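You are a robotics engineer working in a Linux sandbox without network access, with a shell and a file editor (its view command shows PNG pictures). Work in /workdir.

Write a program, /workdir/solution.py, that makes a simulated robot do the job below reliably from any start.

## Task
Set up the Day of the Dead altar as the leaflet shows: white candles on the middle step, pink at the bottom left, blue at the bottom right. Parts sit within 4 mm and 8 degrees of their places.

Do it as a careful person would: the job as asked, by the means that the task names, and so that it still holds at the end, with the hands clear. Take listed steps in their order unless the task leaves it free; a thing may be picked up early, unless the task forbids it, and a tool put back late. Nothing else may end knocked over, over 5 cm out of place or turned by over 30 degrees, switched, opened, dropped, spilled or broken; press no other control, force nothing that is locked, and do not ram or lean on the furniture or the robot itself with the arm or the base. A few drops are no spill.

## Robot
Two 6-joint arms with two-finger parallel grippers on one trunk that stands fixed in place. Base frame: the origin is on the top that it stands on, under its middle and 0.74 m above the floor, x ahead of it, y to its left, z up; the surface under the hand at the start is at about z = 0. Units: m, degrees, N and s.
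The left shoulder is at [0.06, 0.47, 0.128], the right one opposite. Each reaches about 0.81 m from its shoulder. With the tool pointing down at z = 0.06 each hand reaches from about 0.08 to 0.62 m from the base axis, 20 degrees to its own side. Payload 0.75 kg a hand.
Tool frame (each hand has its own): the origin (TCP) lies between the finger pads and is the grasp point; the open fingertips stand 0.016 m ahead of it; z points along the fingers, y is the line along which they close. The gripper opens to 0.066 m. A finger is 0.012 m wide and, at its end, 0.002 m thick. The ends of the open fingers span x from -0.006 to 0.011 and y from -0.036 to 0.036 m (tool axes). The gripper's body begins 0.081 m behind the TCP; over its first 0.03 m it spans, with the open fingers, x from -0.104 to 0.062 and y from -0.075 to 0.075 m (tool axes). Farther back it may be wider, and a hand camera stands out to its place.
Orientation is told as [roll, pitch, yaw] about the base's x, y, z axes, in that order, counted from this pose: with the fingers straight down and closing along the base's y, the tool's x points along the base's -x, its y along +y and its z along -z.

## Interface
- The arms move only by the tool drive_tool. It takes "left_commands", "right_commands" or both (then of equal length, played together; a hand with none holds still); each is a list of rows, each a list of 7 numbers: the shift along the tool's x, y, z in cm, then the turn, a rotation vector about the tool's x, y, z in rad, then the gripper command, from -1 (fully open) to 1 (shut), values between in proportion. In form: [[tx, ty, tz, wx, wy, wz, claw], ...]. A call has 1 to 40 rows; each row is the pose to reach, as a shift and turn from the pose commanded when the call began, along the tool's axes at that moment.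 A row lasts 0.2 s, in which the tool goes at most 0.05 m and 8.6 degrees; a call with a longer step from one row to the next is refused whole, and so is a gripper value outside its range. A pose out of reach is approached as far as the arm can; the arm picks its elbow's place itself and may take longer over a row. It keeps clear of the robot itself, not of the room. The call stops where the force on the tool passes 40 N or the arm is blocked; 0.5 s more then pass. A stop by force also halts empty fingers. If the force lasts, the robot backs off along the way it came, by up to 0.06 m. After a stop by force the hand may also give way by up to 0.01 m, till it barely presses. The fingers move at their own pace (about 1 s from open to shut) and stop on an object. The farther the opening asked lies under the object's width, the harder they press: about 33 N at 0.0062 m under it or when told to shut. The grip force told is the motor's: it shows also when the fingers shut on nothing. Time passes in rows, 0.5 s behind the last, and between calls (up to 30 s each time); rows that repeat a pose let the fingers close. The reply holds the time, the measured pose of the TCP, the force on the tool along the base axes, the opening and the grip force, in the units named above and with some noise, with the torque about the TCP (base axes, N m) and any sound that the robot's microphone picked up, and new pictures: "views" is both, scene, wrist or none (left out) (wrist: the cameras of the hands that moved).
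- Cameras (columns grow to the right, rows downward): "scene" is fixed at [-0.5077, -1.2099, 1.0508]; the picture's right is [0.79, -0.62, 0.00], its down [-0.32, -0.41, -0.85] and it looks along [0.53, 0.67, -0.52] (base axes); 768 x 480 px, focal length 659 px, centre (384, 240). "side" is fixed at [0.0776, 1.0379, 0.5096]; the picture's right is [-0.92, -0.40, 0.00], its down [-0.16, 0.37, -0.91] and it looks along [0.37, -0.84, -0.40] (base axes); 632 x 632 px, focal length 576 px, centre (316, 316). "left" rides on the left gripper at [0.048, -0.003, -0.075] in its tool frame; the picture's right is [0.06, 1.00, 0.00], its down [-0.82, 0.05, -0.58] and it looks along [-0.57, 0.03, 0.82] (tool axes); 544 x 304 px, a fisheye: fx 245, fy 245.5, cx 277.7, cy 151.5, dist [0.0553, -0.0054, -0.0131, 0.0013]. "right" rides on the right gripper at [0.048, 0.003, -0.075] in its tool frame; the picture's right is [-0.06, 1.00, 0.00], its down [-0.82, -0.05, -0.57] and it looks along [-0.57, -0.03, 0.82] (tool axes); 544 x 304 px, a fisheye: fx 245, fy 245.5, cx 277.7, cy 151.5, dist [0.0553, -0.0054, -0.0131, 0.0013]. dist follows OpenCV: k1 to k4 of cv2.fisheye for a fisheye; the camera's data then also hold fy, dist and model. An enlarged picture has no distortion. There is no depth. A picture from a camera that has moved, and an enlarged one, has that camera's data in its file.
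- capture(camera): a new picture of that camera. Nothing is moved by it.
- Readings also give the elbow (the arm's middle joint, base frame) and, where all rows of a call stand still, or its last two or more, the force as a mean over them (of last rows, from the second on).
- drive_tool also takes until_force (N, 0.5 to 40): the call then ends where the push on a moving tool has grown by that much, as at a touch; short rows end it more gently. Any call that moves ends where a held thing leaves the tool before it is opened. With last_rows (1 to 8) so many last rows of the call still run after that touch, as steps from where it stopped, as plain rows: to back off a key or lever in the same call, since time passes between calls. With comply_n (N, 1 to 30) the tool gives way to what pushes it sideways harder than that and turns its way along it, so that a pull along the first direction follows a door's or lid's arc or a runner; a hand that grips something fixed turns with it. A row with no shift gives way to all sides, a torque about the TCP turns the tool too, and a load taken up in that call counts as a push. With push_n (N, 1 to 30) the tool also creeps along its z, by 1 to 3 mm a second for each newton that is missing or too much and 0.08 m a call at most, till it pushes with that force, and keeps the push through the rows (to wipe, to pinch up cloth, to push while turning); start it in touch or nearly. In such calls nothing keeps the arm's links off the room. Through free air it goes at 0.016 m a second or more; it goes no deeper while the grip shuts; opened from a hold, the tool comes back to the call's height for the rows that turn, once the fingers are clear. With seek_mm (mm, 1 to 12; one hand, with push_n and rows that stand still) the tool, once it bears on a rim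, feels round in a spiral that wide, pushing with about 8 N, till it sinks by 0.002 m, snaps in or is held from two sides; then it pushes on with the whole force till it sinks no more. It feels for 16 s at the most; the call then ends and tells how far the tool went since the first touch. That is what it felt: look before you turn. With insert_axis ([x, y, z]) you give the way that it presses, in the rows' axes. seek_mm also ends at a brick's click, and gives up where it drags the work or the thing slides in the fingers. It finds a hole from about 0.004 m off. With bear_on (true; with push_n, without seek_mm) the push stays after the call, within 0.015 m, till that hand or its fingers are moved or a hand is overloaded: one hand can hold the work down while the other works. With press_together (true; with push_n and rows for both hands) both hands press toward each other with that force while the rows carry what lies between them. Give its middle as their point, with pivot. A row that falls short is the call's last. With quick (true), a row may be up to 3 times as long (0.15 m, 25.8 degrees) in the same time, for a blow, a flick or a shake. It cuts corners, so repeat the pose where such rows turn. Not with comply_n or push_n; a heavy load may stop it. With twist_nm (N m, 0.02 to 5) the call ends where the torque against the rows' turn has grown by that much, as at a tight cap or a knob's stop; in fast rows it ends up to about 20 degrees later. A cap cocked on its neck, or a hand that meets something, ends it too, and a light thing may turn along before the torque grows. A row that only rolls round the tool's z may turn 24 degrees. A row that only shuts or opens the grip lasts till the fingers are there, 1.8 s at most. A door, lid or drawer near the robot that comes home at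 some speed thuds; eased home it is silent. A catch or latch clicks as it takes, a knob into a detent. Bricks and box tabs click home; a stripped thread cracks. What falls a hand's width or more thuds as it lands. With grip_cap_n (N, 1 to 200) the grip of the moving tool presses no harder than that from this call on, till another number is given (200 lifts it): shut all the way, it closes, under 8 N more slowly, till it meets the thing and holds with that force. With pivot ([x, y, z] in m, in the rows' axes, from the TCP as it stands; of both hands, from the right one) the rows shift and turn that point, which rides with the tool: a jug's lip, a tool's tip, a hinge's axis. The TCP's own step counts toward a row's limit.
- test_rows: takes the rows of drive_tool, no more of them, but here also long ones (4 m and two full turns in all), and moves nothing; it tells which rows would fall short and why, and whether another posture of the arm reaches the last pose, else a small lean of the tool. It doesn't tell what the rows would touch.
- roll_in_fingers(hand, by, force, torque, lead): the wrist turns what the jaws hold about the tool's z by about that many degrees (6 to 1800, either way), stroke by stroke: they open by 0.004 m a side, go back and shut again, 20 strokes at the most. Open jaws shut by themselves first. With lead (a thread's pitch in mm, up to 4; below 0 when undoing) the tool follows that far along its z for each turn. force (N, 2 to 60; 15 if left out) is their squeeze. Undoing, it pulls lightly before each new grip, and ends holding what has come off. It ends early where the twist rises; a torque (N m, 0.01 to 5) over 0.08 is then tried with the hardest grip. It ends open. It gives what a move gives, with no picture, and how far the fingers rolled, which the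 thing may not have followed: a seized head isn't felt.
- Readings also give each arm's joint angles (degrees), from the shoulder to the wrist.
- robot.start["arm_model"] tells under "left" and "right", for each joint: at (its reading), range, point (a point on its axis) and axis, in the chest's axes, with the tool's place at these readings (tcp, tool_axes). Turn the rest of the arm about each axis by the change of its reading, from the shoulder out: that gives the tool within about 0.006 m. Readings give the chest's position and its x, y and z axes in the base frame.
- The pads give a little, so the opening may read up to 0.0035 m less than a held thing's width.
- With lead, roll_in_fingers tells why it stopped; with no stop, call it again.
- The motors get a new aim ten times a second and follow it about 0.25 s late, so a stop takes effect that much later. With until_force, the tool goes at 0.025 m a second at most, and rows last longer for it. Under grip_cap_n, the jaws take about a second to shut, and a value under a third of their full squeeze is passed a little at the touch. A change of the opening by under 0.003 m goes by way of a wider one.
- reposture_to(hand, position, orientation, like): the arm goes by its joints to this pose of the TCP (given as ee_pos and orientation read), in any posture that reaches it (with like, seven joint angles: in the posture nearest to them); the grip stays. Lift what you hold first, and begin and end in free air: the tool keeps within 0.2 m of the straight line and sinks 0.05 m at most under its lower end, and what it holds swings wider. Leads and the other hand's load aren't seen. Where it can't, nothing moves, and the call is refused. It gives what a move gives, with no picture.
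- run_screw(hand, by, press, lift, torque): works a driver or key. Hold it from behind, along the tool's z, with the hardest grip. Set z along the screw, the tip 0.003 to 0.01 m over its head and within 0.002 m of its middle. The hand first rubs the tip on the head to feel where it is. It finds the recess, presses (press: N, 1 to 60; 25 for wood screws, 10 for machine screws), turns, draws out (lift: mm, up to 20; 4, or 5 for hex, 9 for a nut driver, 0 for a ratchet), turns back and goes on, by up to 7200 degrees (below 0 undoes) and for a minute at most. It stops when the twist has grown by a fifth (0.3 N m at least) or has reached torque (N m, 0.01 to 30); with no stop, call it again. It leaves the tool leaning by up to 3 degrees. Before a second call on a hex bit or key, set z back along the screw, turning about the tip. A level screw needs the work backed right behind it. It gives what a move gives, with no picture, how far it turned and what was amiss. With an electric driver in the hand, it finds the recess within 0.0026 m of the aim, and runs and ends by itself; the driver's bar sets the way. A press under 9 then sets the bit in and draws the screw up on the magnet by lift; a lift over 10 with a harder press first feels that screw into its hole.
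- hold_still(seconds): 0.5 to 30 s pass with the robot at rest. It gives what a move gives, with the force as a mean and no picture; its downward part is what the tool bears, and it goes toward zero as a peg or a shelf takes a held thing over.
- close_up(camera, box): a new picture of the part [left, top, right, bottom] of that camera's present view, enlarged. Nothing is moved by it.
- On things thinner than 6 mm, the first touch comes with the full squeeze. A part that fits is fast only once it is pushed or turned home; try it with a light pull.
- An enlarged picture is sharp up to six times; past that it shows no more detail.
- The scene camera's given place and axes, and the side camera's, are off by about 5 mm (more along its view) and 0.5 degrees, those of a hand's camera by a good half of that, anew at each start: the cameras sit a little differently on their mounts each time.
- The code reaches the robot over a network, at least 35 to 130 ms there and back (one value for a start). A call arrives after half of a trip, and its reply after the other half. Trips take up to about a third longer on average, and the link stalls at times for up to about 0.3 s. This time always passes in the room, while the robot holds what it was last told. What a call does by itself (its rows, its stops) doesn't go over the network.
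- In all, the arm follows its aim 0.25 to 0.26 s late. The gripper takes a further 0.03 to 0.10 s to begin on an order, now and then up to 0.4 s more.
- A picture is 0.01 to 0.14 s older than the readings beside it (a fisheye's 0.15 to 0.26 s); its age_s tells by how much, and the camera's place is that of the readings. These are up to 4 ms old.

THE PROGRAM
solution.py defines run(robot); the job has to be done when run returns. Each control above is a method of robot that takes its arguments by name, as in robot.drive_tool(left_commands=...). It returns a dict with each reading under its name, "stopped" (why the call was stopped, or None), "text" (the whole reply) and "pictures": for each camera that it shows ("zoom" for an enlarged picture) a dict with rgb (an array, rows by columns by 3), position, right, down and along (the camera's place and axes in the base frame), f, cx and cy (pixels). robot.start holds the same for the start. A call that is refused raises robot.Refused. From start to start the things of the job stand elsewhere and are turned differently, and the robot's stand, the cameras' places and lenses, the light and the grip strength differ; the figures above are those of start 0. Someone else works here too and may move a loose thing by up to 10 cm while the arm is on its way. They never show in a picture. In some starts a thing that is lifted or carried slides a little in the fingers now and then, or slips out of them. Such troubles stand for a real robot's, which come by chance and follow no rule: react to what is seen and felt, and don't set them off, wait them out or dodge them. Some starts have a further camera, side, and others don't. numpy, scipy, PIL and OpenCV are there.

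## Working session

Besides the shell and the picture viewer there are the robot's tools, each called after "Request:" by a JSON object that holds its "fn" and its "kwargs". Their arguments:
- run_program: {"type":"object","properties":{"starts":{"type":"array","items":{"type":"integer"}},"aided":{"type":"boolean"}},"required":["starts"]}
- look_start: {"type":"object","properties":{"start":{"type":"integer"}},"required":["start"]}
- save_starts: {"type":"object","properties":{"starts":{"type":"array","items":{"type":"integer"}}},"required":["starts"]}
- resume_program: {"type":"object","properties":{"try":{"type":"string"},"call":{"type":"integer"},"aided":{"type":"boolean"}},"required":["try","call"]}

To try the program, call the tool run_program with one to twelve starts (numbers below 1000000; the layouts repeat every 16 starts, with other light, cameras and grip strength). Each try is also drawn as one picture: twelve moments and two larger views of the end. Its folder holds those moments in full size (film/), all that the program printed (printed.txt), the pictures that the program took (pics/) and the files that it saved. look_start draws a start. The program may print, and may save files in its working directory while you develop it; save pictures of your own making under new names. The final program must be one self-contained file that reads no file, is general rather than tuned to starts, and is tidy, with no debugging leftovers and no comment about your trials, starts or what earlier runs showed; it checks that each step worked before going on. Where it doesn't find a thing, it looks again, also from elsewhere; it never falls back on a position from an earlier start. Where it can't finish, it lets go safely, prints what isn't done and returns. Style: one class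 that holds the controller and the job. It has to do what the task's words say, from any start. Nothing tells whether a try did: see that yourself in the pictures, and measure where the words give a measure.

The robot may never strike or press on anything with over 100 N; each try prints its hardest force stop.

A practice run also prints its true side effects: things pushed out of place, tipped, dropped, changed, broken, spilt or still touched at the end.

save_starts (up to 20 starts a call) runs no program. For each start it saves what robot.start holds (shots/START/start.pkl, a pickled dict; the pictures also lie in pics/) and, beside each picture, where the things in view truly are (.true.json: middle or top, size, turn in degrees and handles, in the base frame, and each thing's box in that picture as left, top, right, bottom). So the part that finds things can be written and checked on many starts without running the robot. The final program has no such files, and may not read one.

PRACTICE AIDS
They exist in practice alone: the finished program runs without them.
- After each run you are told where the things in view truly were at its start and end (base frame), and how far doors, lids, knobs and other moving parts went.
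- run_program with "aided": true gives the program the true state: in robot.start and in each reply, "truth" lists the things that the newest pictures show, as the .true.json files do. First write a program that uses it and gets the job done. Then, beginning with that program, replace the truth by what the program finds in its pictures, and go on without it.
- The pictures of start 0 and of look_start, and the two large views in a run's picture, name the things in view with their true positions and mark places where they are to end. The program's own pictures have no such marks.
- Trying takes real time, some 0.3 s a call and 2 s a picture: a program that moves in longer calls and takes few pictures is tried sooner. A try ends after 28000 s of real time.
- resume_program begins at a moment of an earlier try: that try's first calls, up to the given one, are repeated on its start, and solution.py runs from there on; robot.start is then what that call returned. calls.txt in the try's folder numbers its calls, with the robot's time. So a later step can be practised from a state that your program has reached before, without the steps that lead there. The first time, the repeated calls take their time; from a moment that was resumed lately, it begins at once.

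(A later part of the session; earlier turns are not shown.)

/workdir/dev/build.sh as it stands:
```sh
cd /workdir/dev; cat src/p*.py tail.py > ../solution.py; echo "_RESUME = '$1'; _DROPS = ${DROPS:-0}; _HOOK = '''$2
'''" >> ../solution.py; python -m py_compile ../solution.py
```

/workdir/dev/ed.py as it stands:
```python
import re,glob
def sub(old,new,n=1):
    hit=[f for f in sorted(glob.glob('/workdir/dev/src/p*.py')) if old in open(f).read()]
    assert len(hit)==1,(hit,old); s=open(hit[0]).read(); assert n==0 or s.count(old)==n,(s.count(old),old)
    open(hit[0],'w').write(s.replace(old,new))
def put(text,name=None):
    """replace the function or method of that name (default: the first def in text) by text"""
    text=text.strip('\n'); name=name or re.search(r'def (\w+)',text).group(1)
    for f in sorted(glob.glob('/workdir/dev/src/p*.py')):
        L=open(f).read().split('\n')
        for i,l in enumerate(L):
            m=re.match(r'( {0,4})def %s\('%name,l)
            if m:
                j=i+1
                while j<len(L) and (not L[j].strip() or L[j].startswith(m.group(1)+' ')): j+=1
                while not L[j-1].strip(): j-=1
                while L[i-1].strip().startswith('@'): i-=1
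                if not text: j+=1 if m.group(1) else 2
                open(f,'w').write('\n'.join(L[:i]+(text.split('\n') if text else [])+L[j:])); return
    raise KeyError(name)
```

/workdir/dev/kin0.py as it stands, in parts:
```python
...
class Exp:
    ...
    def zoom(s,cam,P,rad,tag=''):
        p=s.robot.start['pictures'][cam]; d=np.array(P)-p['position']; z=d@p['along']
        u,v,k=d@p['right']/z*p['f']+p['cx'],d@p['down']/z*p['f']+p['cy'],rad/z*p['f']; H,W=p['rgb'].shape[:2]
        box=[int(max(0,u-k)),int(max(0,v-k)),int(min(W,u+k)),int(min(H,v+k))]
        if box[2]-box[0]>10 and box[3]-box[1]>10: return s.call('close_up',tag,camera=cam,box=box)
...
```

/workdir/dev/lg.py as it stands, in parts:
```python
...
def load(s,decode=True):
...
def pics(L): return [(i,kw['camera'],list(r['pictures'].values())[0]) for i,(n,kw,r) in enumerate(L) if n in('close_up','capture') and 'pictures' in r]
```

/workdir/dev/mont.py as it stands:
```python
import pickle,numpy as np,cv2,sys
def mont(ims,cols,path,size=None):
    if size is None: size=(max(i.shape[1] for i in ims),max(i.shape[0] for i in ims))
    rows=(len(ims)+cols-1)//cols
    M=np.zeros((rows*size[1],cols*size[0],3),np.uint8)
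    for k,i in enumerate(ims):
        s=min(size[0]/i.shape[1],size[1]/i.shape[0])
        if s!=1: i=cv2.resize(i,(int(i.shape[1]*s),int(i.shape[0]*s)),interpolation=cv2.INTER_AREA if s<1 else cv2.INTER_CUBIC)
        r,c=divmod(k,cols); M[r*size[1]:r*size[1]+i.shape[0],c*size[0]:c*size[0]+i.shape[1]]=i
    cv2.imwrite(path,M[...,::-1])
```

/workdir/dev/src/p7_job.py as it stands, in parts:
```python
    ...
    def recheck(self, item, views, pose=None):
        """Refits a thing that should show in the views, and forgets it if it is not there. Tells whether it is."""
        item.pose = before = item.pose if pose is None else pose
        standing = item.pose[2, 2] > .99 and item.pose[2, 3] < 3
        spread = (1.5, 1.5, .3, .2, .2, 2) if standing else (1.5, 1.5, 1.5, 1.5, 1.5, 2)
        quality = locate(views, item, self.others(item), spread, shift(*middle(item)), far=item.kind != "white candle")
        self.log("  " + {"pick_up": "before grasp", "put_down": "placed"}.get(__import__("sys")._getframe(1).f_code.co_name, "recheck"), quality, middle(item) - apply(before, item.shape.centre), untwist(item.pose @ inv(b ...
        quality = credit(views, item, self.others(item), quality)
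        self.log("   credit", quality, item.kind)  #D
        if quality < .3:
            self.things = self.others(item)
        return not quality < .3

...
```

```bash
cd /workdir/dev; cat dv.py | head -80; cat lg.py; ls /workdir /workdir/dev /workdir/runs/024_start83 /workdir/runs/024_start83/film | head -120 | tr '\n' ' '; df -h /workdir | tail -1
```

```text
import glob,time,sys,os
os.environ.setdefault('OMP_NUM_THREADS','1'); os.environ.setdefault('OPENBLAS_NUM_THREADS','1')
_src=''.join(open(f).read() for f in sorted(glob.glob('/workdir/dev/src/p*.py')))
_fn='/tmp/cur%d.py'%os.getpid(); open(_fn,'w').write(_src)
exec(compile(_src,_fn,'exec'))
import pickle
import lg
from mont import mont
np.set_printoptions(precision=2,suppress=True,linewidth=220)
cv2.setNumThreads(1)
TRUTH=pickle.load(open('/workdir/dev/truth.pkl','rb'))
def draw(view,things,only=None,z=1):
    im=cv2.resize(view.rgb,None,fx=z,fy=z,interpolation=cv2.INTER_CUBIC)
    for t in only or things:
        for u in (outline(view,t,[o for o in things if o is not t])[1]+.5)*z: im[int(u[1]),int(u[0])]=(255,0,0) if t.kind not in('vase','plate') else (255,255,0)
    return im
def frames_of(s):
    L=lg.load(s); A=AltarSetter(Record(Refused=KeyError,start=L[0][2])); out=[]
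    for n,kw,r in L[1:]:
        if 'left_ee_pos' in r: last=r
        if n in('close_up','capture'): out.append((kw['camera'],list(r['pictures'].values())[0],last))
    return A,out
def cal(s):
    pose,arms,cams,V=pickle.load(open(f'/tmp/cal{s}.pkl','rb'))
    A=AltarSetter(Record(Refused=KeyError,start=pickle.load(open(f'/workdir/shots/{int(s)%16}/start.pkl','rb'))))
    for a,b in zip(A.arms,arms): vars(a).update(vars(b))
    for k in cams: vars(A.cameras[k]).update(vars(cams[k]))
    A.altar=thing('altar',pose); A.things=[A.altar]
    for v in V.values(): A.aim_view(v); A.balance(v)
    A.views=[V[i] for i in sorted(V)]
    return A
NM={'wooden cross':'cross','clay candlestick':'candlestick','altar candle':'candle','bud vase':'vase','paper marigold':'marigold','cane arch':'arch','vine ring':'ring','gourd bowl':'bowl','clay saucer':'plate'}
def world(s):
    A=cal(s); A.find_table(A.views); A.things+=[thing(k,p) for k,p in pickle.load(open(f'/tmp/things{s}.pkl','rb'))[1:]]
    return A
def label(v,things,robot,A,D):
    px=lattice(v,4); d=rays(v,px.reshape(-1,2)); e=v.pose[:3,3]; lab=np.where(A.on_table(floor_spots(v,d),20),0,999); dep=np.full(len(d),np.inf); names={0:('table',0)}
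    for i,t in enumerate(things+robot):
        z,c=cast([t],e,d); m=z<dep; dep[m]=z[m]; lab[m]=(i+1)*20+c[m]
        if t.kind not in('link','finger','mast','pedestal'):
            for k in set(c[m]): names[(i+1)*20+k]=(t.kind,int(k))
    lab=lab.reshape(px.shape[:2]).astype('f4'); ok=cv2.morphologyEx(lab,cv2.MORPH_GRADIENT,cv2.getStructuringElement(cv2.MORPH_CROSS,(3,3)))==0
    T=(log_colour(sample(v.rgb,px))-v.white)@TONES
    for k,n in names.items():
        x=T[ok&(lab==k)]; D.setdefault(n,[]).append(x[np.random.permutation(len(x))[:150]])
def gmm(x,k):
    x=x[np.random.permutation(len(x))[:8000]]; o=np.array_split(x[x[:,0].argsort()],k); m=np.array([np.median(a,0) for a in o]); s=np.array([a.std(0) for a in o]); w=np.ones(k)/k
    for _ in range(40):
        d=(((x[:,None]-m)/s)**2).sum(2); p=w*(1+d/8)**-5.5/s.prod(1); r=p/(p.sum(1,keepdims=True)+.5); u=r*11/(8+d); w=r.sum(0)/r.sum()
        m=u.T@x/u.sum(0)[:,None]; s=np.sqrt((u[...,None]*(x[:,None]-m)**2).sum(0)/r.sum(0)[:,None])
    return ' | '.join('%.2f %s %s'%a for a in zip(w,m,s))
def show_colours(D):
    ims=[]
    for n,x in sorted(D.items(),key=lambda a:a[0][1]):
        x=np.vstack(x)
        if len(x)<30: continue
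        print(n,len(x),gmm(x,2)); im=np.full((200,400,3),255,'u1'); im[100]=200; im[:,100]=200; im[:,200]=0; im[:,300]=200; im[-1]=0; im[:,-1]=0
        c=np.clip(np.exp(x@inv(TONES)+5.4)-10,0,255)
        im[np.clip(100-x[:,2]*80,0,199).astype(int),np.clip(100+x[:,1]*100,0,199).astype(int)]=c
        im[np.clip(20-x[:,0]*60,0,199).astype(int),np.clip(300+(x[:,2] if n[1] in(1,2,5,6,7) else x[:,1])*100,200,399).astype(int)]=c
        cv2.putText(im,str(n),(2,12),0,.45,(0,0,0)); ims.append(im)
    mont(ims,4,'/tmp/a.png')
def crop(view,item,things,size=500,pad=1.15,box=None,over=True):
    px=project(view,apply(item.pose,item.shape.corners if box is None else box))[0]; c=(px.min(0)+px.max(0))/2; h=(px.max(0)-px.min(0)).max()/2*pad; z=size/2/h
    M=np.array([[z,0,size/2-z*c[0]],[0,z,size/2-z*c[1]]]); im=cv2.warpAffine(view.rgb,M,(size,size),flags=cv2.INTER_CUBIC)
    if over:
        for u in outline(view,item,[o for o in things if o is not item])[1]@M[:,:2].T+M[:,2]: cv2.circle(im,tuple(int(round(a)) for a in u),1,(255,0,255) if item.kind not in('vase','plate','pink candle') else (255,255,0),-1)
    return im
def true_things(s):
    out=[]
    for t in TRUTH[int(s)%16]:
        k=NM[t['name']]; out.append((k,np.array(t['centre'])*1000))
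    return out
def at(A,c,r=70,n=3,size=400):
    it=thing('x',shift(*c),shape(solid(ball(0,r),WHITE))); ims=[]
    for v in A.best_views(A.views,thing('x',shift(*c),SHAPES['vase']))[::-1][:n]:
        px=project(v,apply(it.pose,it.shape.corners))[0]; c0=(px.min(0)+px.max(0))/2; h=(px.max(0)-px.min(0)).max()/2; z=size/2/h
        M=np.array([[z,0,size/2-z*c0[0]],[0,z,size/2-z*c0[1]]]); im=cv2.warpAffine(v.rgb,M,(size,size),flags=cv2.INTER_CUBIC)
        for t in A.things:
            for u in outline(v,t,A.others(t))[1]@M[:,:2].T+M[:,2]: cv2.circle(im,tuple(int(round(a)) for a in u),1,(255,0,255),-1)
import pickle,cv2,glob,numpy as np
from mont import mont
def path(s):
    return s if '/' in str(s) else sorted(glob.glob(f'/workdir/runs/*_start{s}'))[-1] if '_' not in str(s) else '/workdir/runs/'+s.replace('_','_start')
def load(s,decode=True):
    L=[]; f=open(path(s)+'/log.pkl','rb')
    while True:
        try: e=pickle.load(f)
        except Exception: break
        if decode:
            for p in (e[2].get('pictures') or {}).values(): p['rgb']=cv2.imdecode(p['rgb'],1)
        L.append(e)
    return L
def pics(L): return [(i,kw['camera'],list(r['pictures'].values())[0]) for i,(n,kw,r) in enumerate(L) if n in('close_up','capture') and 'pictures' in r]
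/workdir: __pycache__ dev pics runs shots solution.py start0  /workdir/dev: NOTES.md a1.py a10.py a11.py a12.py a2.py a3.py a4.py a5.py a6.py a7.py a8.py a9.py all.sh build.sh cl.py dp.py dry.py dv.py dz.py e1.py e2.py e3.py e4.py ed.py ev.sh fake.py fin.py flt.sh g0.py gw.py kin0.py lg.py m.py mont.py mv.py nt.sh pl.py prof.py q1.py r1.py r2.py rmap.py rw.py sm.sh sn.py src src_016 src_023 src_v1 st.py sv.py t0.py t1.py t2.py t3.py t4.py t5.py t6.py tail.py tr.py truth.pkl truth.py v0.py why.py x1.py x2.py x3.py x4.py  /workdir/runs/024_start83: calls.txt film film.png log.pkl notes.txt pics printed.txt snap.pkl solution.py state109.pkl state125.pkl state141.pkl state159.pkl state175.pkl state196.pkl state216.pkl state238.pkl state253.pkl state268.pkl state289.pkl state312.pkl state333.pkl state350.pkl state369.pkl state386.pkl state403.pkl state425.pkl state444.pkl state466.pkl state487.pkl state59.pkl state79.pkl  /workdir/runs/024_start83/film: 00_0s.png 01_42s.png 02_67s.png 03_115s.png 04_186s.png /dev/vda        252G  8.2G   73G  11% /
```

```bash
cd /workdir/dev; cat > /tmp/s.py <<'EOF'
import lg,cv2,numpy as np
from mont import mont
L=lg.load('024_83'); P=lg.pics(L)
print([(i,c,p['rgb'].shape) for i,c,p in P[-3:]])
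ims=[p['rgb'] for i,c,p in P[-3:]]
# leaflet: the picture with most white among survey
ims+= [P[9][2]['rgb']]
mont(ims,2,'/tmp/a.png')
EOF
python - < /tmp/s.py; ls /workdir/runs | head -20; ls /workdir/runs/001*/pics | head -40 | tr '\n' ' '
```

```text
[(493, 'left', (544, 544, 3)), (495, 'left', (544, 544, 3)), (498, 'right', (544, 544, 3))]
002_start1
003_start4
004_start1
005_start1
005_start4
006_start4
006_start9
007_start9
008_start16
008_start17
008_start18
008_start19
009_start20
009_start21
009_start22
009_start23
009_start24
009_start25
009_start26
009_start27ls: cannot access '/workdir/runs/001*/pics': No such file or directory
```

View /tmp/a.png

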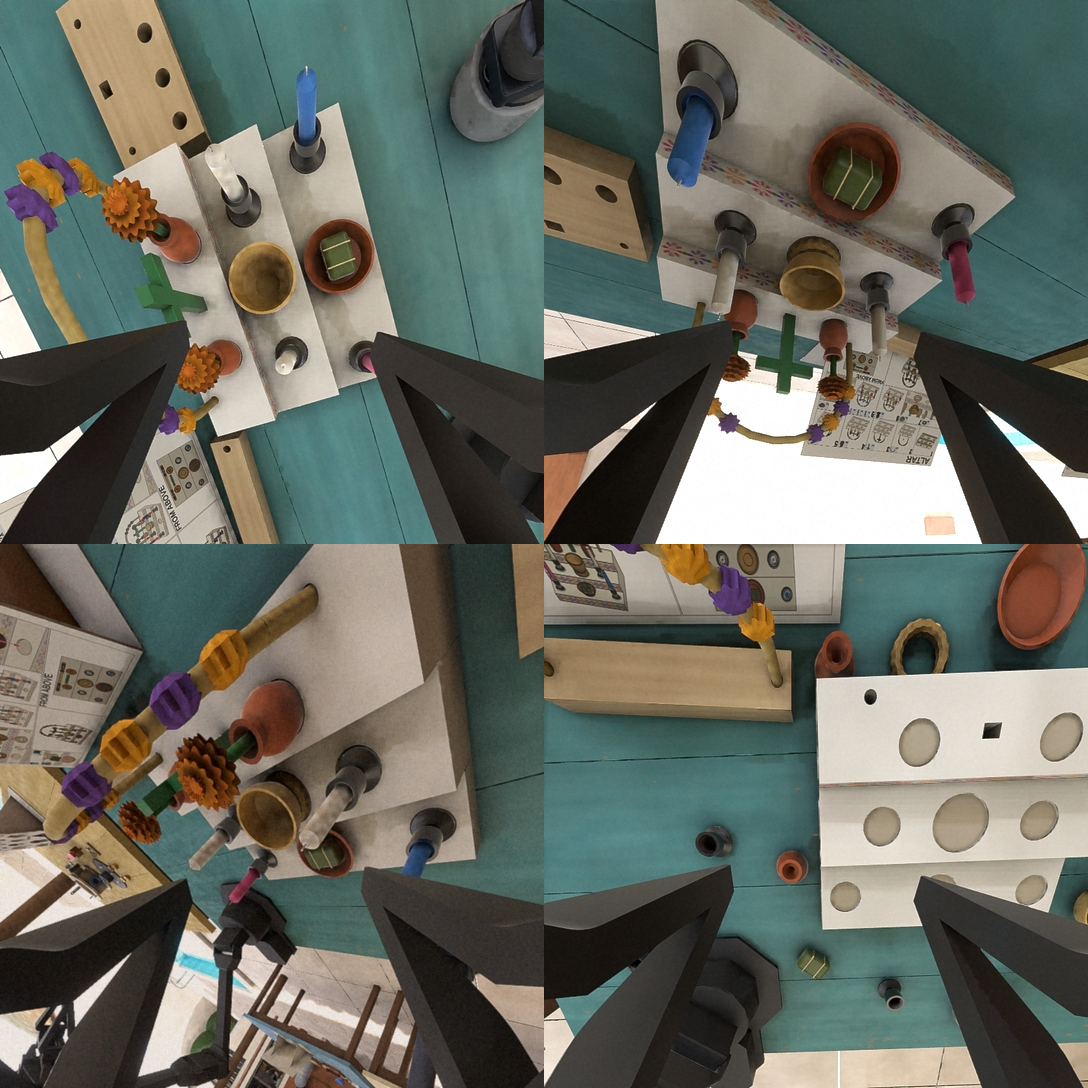

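```bash
cd /workdir/dev; cat > /tmp/s.py <<'EOF'
import lg,cv2,numpy as np,glob
for r in ('002_1','003_4','004_1'):
    try:
        L=lg.load(r)
        print(r,[(i,kw['camera'],kw.get('box')) for i,(n,kw,_) in enumerate(L) if n=='close_up'][:14])
    except Exception as e: print(r,e)
EOF
python - < /tmp/s.py; ls /workdir/pics | head -30 | tr '\n' ' '; ls /workdir/runs/002_start1 /workdir/runs/002_start1/pics | tr '\n' ' '
```

```text
002_1 [Errno 2] No such file or directory: '/workdir/runs/002_start1/log.pkl'
003_4 [Errno 2] No such file or directory: '/workdir/runs/003_start4/log.pkl'
004_1 'tuple' object has no attribute 'get'
/workdir/runs/002_start1: calls.txt film film.png pics printed.txt solution.py  /workdir/runs/002_start1/pics: 000_left.json 000_left.png 000_right.json 000_right.png 000_scene.json 000_scene.png 000_side.json 000_side.png 001_zoom.json 001_zoom.png 002_zoom.json 002_zoom.png 003_zoom.json 003_zoom.png 004_zoom.json 004_zoom.png 005_zoom.json 005_zoom.png 006_zoom.json 006_zoom.png 007_zoom.json 007_zoom.png 008_zoom.json 008_zoom.png 009_zoom.json 009_zoom.png 010_zoom.json 010_zoom.png 
```

```bash
cd /workdir/dev; cat > /tmp/s.py <<'EOF'
import cv2,numpy as np,glob
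from mont import mont
F=sorted(glob.glob('/workdir/runs/00[234]_*/pics/*zoom.png')); print(len(F))
ims=[]
for f in F[:48]:
    im=cv2.resize(cv2.imread(f)[...,::-1],(150,120)); cv2.putText(im,f.split('/')[3][:3]+' '+f.split('/')[-1][:3],(2,12),0,.45,(255,255,0)); ims.append(im)
mont(ims,8,'/tmp/a.png')
EOF
python - < /tmp/s.py
```

```text
30
```

View /tmp/a.png

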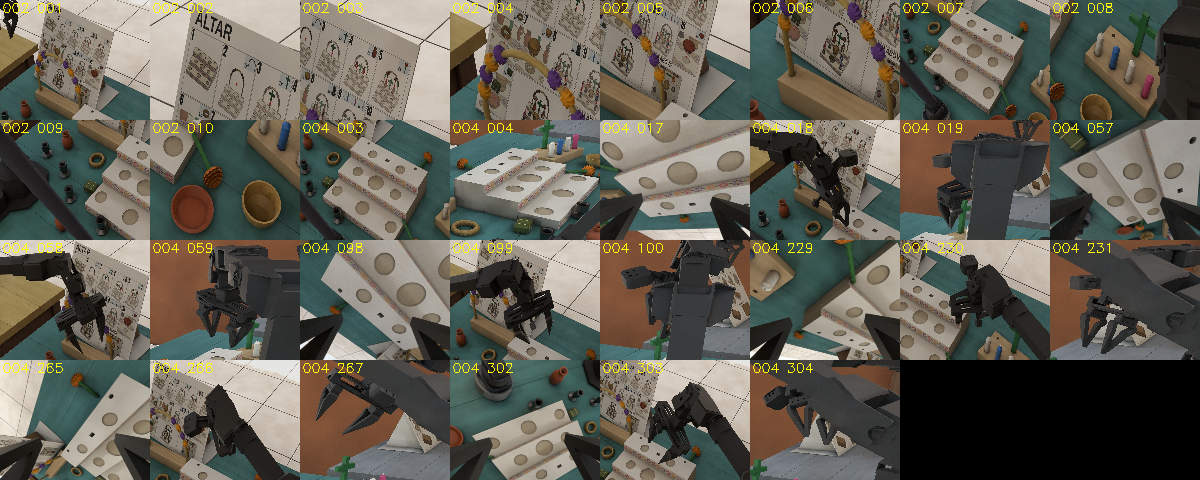

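```bash
cd /workdir/dev; ls ../runs/024_start74/*.pkl | tr '\n' ' ' | sed 's#../runs/024_start74/##g'; grep -E "move|CHECK" ../runs/024_start74/notes.txt | head -6 | cut -c1-80
```

```text
log.pkl snap.pkl state115.pkl state136.pkl state156.pkl state173.pkl state193.pkl state213.pkl state228.pkl state244.pkl state263.pkl state286.pkl state306.pkl state324.pkl state341.pkl state357.pkl state374.pkl state390.pkl state408.pkl state423.pkl state60.pkl state93.pkl 60 143 CHECKPOINT
60 143 move ring right -26.55 [592.36 -50.37   8.58] to [140.  -40.   -1.1] tilt
93 231 CHECKPOINT
93 231 move arch left -19.61 [531.2  339.78 115.7 ] to [490.95 -27.82  58.  ] ti
115 305 CHECKPOINT
115 305 move cross right -19.29 [ 456.24 -369.57   82.49] to [460.95 -27.9   58.
```

```bash
cd /workdir/dev; cat > /tmp/e.py <<'EOF'
from ed import *
sub('standing = item.pose[2, 2] > .99 and item.pose[2, 3] < 3','standing = item.pose[2, 2] > .99 and item.pose[2, 3] < 9')
EOF
python - < /tmp/e.py; sh build.sh /workdir/runs/024_start74/state115.pkl '
leaf=A.named("leaflet")[0]; arm=A.arms[0]; A.go_home()
for y,z,d in ((0,160,(420,480,520)),(-130,70,(230,280,330))):
    c=apply(leaf.pose@SHEET,np.array([[-5.,y,z]]))
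    A.travel(arm,A.vantage(arm,c,d,55,subject=leaf))
    A.picture("left",WIDE)
    for w in ((.35,.05,.55,.35),(.5,.05,.7,.35),(.35,.25,.55,.55),(.5,.25,.7,.55)): A.picture("left",w)
A.tasks=[]
'
```

```text
(no output)
```

Request:
{"fn": "resume_program", "kwargs": {"try": "024_start74", "call": 115, "aided": true}}

```text
start 74: the program ran to its end; ended at 325 s after 16 calls; force stops 0; side effects: none; picture: runs/025_start74/film.png
truly, at the start (base frame, m): wooden cross middle [0.454, -0.372, 0.084], turned -91.0 degrees; clay candlestick middle [0.381, 0.253, 0.022], turned 94.0 degrees; altar candle middle [0.38, -0.295, 0.052], turned -91.0 degrees; clay candlestick middle [0.276, 0.228, 0.022], turned 68.0 degrees; altar candle middle [0.379, -0.395, 0.052], turned -91.0 degrees; clay candlestick middle [0.146, 0.203, 0.022], turned 118.0 degrees; altar candle middle [0.378, -0.445, 0.052], turned -91.0 degrees; clay candlestick middle [0.358, 0.432, 0.022], turned -59.0 degrees; altar candle middle [0.38, -0.345, 0.052], turned -91.0 degrees; bud vase middle [0.147, 0.339, 0.029], turned -162.0 degrees; paper marigold middle [0.656, -0.486, 0.013], turned -61.0 degrees; bud vase middle [0.208, 0.095, 0.029], turned -168.0 degrees; paper marigold middle [0.431, -0.262, 0.032], turned 146.0 degrees; cane arch middle [0.531, 0.338, 0.117], turned -92.0 degrees; gourd bowl middle [0.241, -0.462, 0.021], turned -68.0 degrees; clay saucer middle [0.277, -0.288, 0.012], turned 116.0 degrees
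truly, at the end (base frame, m): wooden cross middle [0.454, -0.372, 0.084], turned -91.0 degrees; clay candlestick middle [0.381, 0.253, 0.022], turned 94.0 degrees; altar candle middle [0.38, -0.295, 0.052], turned -91.0 degrees; clay candlestick middle [0.276, 0.228, 0.022], turned 68.0 degrees; altar candle middle [0.379, -0.395, 0.052], turned -91.0 degrees; clay candlestick middle [0.146, 0.203, 0.022], turned 118.0 degrees; altar candle middle [0.378, -0.445, 0.052], turned -91.0 degrees; clay candlestick middle [0.358, 0.432, 0.022], turned -59.0 degrees; altar candle middle [0.38, -0.345, 0.052], turned -91.0 degrees; bud vase middle [0.147, 0.339, 0.029], turned -162.0 degrees; paper marigold middle [0.656, -0.486, 0.013], turned -61.0 degrees; bud vase middle [0.208, 0.095, 0.029], turned -168.0 degrees; paper marigold middle [0.431, -0.262, 0.032], turned 146.0 degrees; cane arch middle [0.49, -0.031, 0.169], turned -90.0 degrees; vine ring middle [0.14, -0.041, 0.008], turned 180.0 degrees; gourd bowl middle [0.241, -0.462, 0.021], turned -68.0 degrees
real 17 cpu 2
```

```bash
cd /workdir/dev; cat > /tmp/s.py <<'EOF'
import lg,cv2,numpy as np
from mont import mont
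L=lg.load('025_74'); P=lg.pics(L)
print([(i,c,p['rgb'].shape) for i,c,p in P])
ims=[cv2.resize(p['rgb'],(540,480)) for i,c,p in P]
mont([ims[i] for i in (0,1,2,5,3,4,6,7,8)],3,'/tmp/a.png')
EOF
python - < /tmp/s.py
```

```text
[(6, 'left', (544, 544, 3)), (7, 'left', (544, 544, 3)), (8, 'left', (544, 544, 3)), (9, 'left', (544, 544, 3)), (10, 'left', (544, 544, 3)), (12, 'left', (544, 544, 3)), (13, 'left', (544, 544, 3)), (14, 'left', (544, 544, 3)), (15, 'left', (544, 544, 3)), (16, 'left', (544, 544, 3))]
```

View /tmp/a.png

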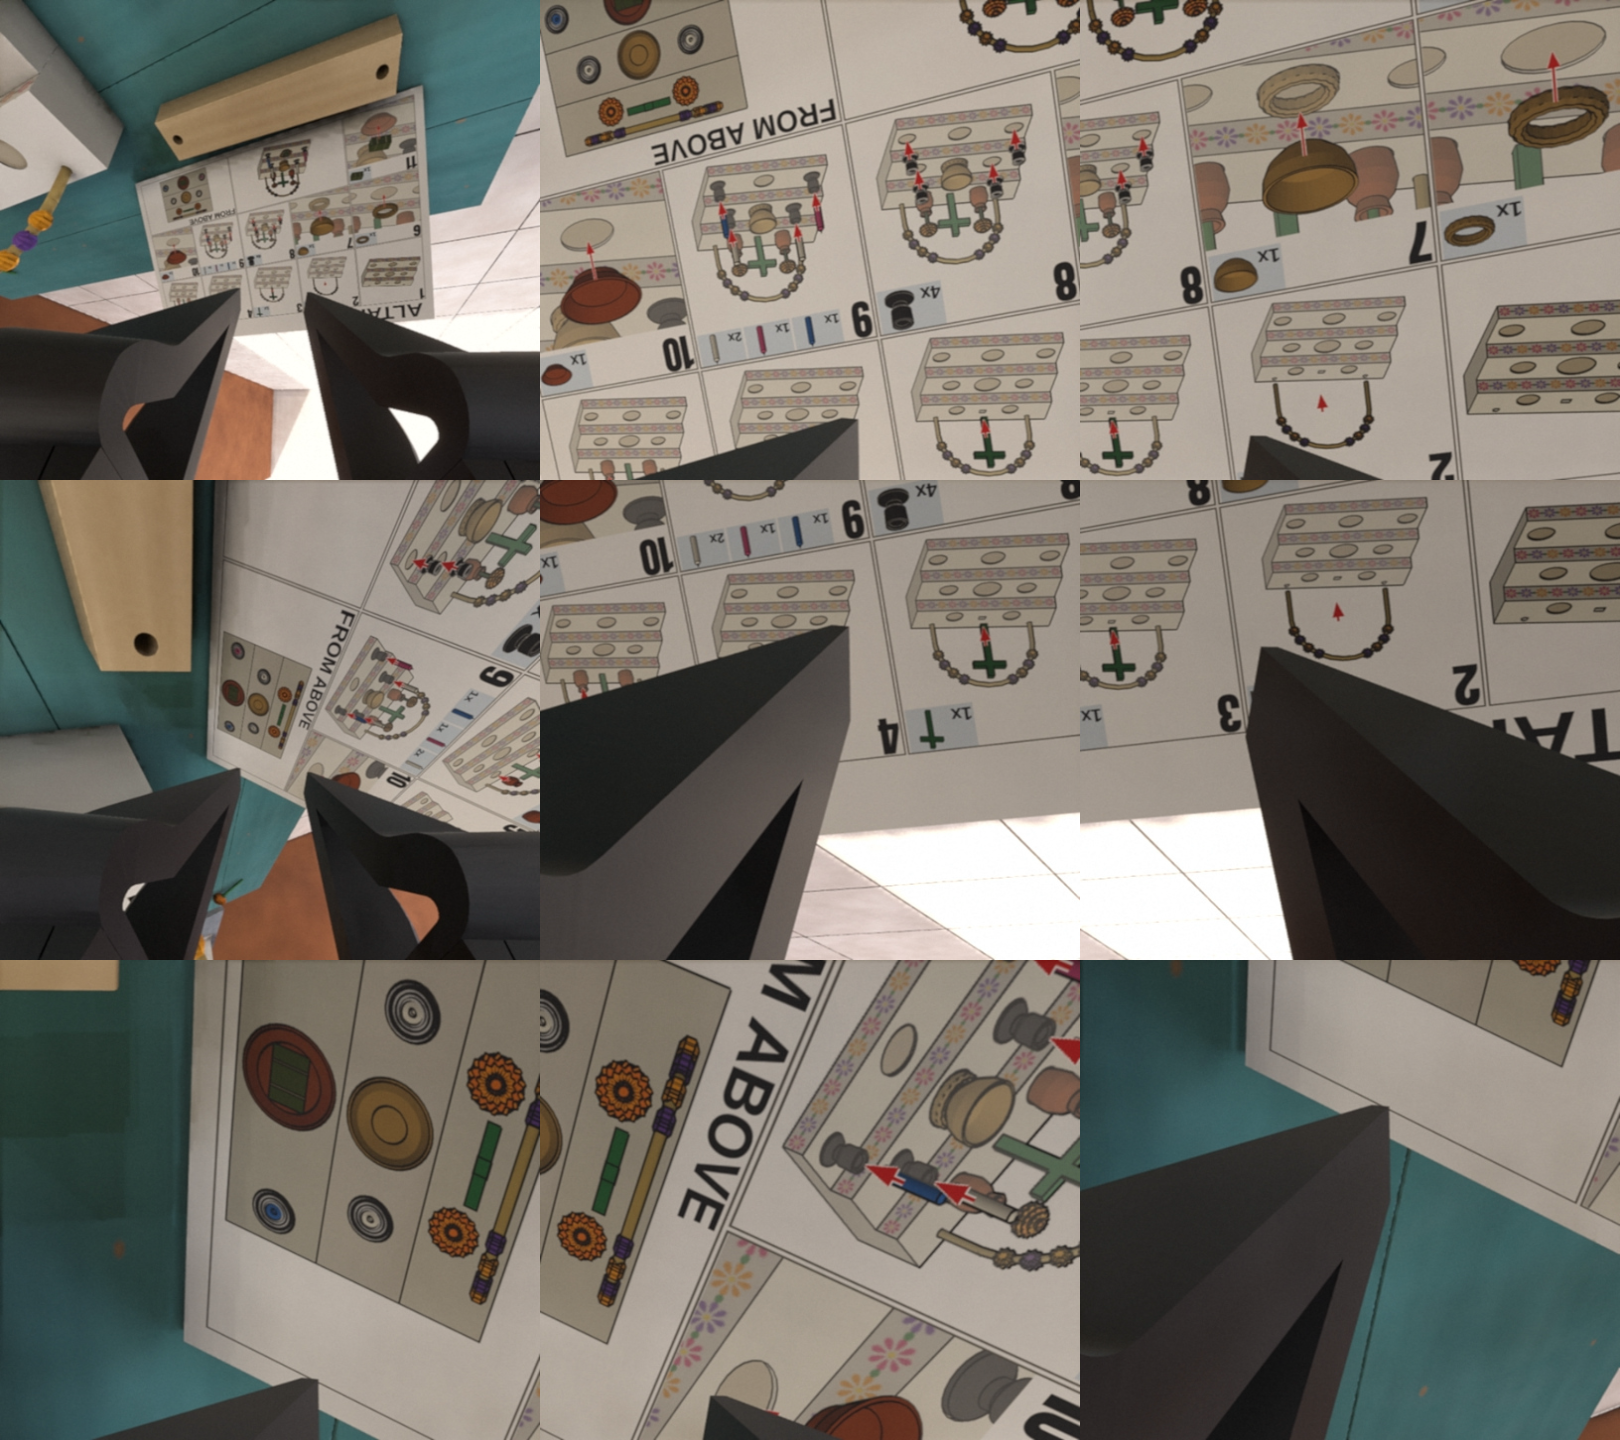

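```bash
cd /workdir/dev; cp -r src src_024; cat src/p*.py | grep -v '#D$' | awk 'length>120{print length": "$0}'; python -c "import pyflakes" ; python -c "import pycodestyle"
```

```text
121:     "altar": shape(*[solid(box((front, back), (-170, 170), (0, top)), WHITE) for front, back, top in STEPS], marks=RIMS),
122:     "tamal": shape(solid(np.vstack([ball(centre, 6) for centre in box((-11, 11), (-19, 19), (6, 18))]), OLIVE), rough=.5),
123: STOCK = {"rack": 1, "arch": 1, "block": 1, "leaflet": 1, "cross": 1, "pink candle": 1, "blue candle": 1, "white candle": 2,
128:     "plate": [((0, 38.5, 17.5), 0, (-49, -40), 4, 6, 0), ((0, 39.5, 18.5), 0, [-25], 6, 6, 35), ((0, 0, 1), 0, [0], 54, 4, 40)],
125:               for yaw, width, handicap in ((90, 34, 0), (0, 50, 3), (30, 56, 35), (-30, 56, 35), (60, 46, 25), (-60, 46, 25))
121:     bend = np.arccos(np.clip((x * x + y * y + z * z - UPPER_ARM ** 2 - FOREARM ** 2) / (2 * UPPER_ARM * FOREARM), -1, 1))
123:     (ORANGE, -.76, .34, 1.05, .3, .12, .2), (ORANGE, -1.4, .54, .83, .35, .1, .17), (ORANGE, -1.8, .58, .56, .25, .1, .12),
122:     (GREEN, -1.1, -.56, .42, .25, .11, .08), (GREEN, -1, -.36, .33, .4, .07, .07), (OLIVE, -.98, -.11, .36, .3, .07, .09),
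123:     (PINK, -.7, .74, -.36, .22, .12, .08), (BLUE, -.83, -.45, -.42, .22, .12, .08), (PURPLE, -.82, .31, -.66, .3, .1, .12))
125:     """How a colour looks on a thing in a pose: standing wax is darker than the altar, fallen wax lighter than its shadow."""
121:             depth = np.minimum(cast(group, view.pose[:3, 3], directions)[0], 9999).reshape(pixels.shape[:2]).astype("f4")
121:     """A thing's contour where others neither hide it nor match its colour: points, directions along and out, colours."""
121:                   noise=np.hypot(.4 * grain, np.where(np.isin(colours[found], (ORANGE, PURPLE)), 1.1, item.shape.rough)),
125:         quality = fit(views, item, others, np.multiply(spread, min(stretch, 2.5)), (8, 3, 1.5, 1)[stretch != 2.5:], pivot)[0]
123:         shown = framed(view, pixels, 9) & (ahead > 15) & (depth < cast([*others, *view.robot], eye, unit(points - eye))[0])
132:         tally, weight = votes(views, things, np.insert(places, 2, heights + level, 2), lighted(colour, rest)), np.sqrt(inside.sum())
129:                             offsets=np.zeros(6), opening=OPEN, play=16, held=None, shunned=[], sightings=[], errors=np.zeros(18))
121:         return cKDTree(np.vstack(skins + [apply(item.pose, item.shape.skin[::4]) for item in body]), balanced_tree=False)
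123:         barred = norm(apply(forward(joints - arm.offsets), hand[:, :3]) - KEEP_OUT[:3], axis=-1) - hand[:, 3] - KEEP_OUT[3]
124:             near = arm.base @ forward(trees[side][self.random.integers(len(trees[side]))][-1] if count > 20 else ends[side])
128:                     last = next((index for index in range(len(rest))[::-1] if stride(stops[-1], rest[index]) is rest[index]), 0)
122:                 window = ndimage.find_objects(ndimage.maximum_filter(np.uint8(level), 2 * int(form.radius / step) + 9))[0]
123:                                               sweep(views, form, rest, self.things, places[window], height, around(turns))]
137:             filled = np.dstack([votes(views, self.things, np.insert(places, 2, z, 2), colour, 1.5).T > .45 for z in range(0, 220, step)])
140:             return sum(ndimage.map_coordinates(gap, cells[..., colours == colour], order=1, cval=5).sum(-1) for colour, gap in gaps.items())
131:         sunk, borne = [skin[:, 2] < ground(things, skin[:, :2]) + gap for things, gap in ((self.supports(), -4), (self.things, 6))]
141:                     item.pose = search(chosen, item, jiggle(item, np.multiply((7, 7, 10, 15, 15, 15), size), shift(*middle(item))), 5 * size)
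124:         tried = [item for item in tried if item.quality > (.5 if kind == "white candle" else .35) and self.lies_still(item)]
121:             if len(found) < count and all(norm(middle(item) - middle(other)) > 25 for other in found + self.named(kind)):
127:         """Looks for things of a kind in a part of the table: as they are laid out, or in any way they may have come to lie."""
125:         """Joint angles from which a hand's camera has a free view of points, near a slope and across earlier eyes' views."""
127:         screens = self.others(subject) + self.stand() + list(ghosts[-5:] or self.links(other, self.joints(other), other.width))
128:         return max(self.ease(arm, self.stages(part, part.pose @ group.tools, RISE), obstacles, group.opening).max() - group.cost
121:         """The best arm, grasp and tool pose for taking a part to a goal. A change of grip on the way is worth detour."""
123:                                       place=places[leave[:, index].argmax(), index], direct=leave[:, index].max() > detour)
121:         """The room between a hand that holds a part, and then lets go, and another one at a pose in the part's frame."""
121:             worth = np.maximum(self.settings(taker, part, task, group.tools, group.opening)[1].max(0), POOR) - group.cost
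122:             scores = (self.ease(giver, self.stages(part, poses @ inv(giver.grip)), obstacles, OPEN) - poses[:, 2, 3] / 100
128:                 if self.clearance(taker, self.reach(taker, self.stages(part, pose @ tool))[0], ahead, hand_beads(0)).min() > 12:
130:         ghosts = [link for stage in [*np.linspace(joints[-4:][0], joints[-1], 5), *joints] for link in self.links(arm, stage, 40)]
121:             self.travel(watcher, self.vantage(watcher, points, distances, 50, [(tool @ arm.mount)[:3, 3]], ghosts, part))
137:         gone = [item for item in self.parts() if norm(middle(item) - expected) < 160 and presence([view], item, self.others(item)) < .15]
127:             self.land(arm, apply(arm.grip, feet), apply(shift(*aside, rim) @ seat, feet), min(2.5 * rim, 7), 1 if base else .6)
124:             views.append(self.look_from(arm, self.vantage(arm, np.array([[x, y * arm.side, 1.]]), (410, 460, 520, 600), 0)))
131:             task.settled = norm(offset) < 3.2 and offset[2] < 1.6 + task.depth / 20 and angle < (2.5 if part.kind == "vase" else 5)
121:             if not vouched and norm(middle(item) - spot) < 250 and np.isfinite(presence(views, item, self.others(item))):
129:         qualities = [fit([view], item, self.others(candle), (.7, .7, 4, .5, .5, .5), (4, 2, 1), item.pose)[0] for item in rivals]
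125:             if self.access(part, dressing[:last]) < self.access(part, []) - 5 and any(part is item for item in self.parts()):
129:         parts = [self.occupant(task)] if self.occupant(task) else [part for part in self.others(*used) if part.kind == task.kind]Traceback (most recent call last):
  File "<string>", line 1, in <module>
    import pyflakes
ModuleNotFoundError: No module named 'pyflakes'
Traceback (most recent call last):
  File "<string>", line 1, in <module>
    import pycodestyle
ModuleNotFoundError: No module named 'pycodestyle'
```

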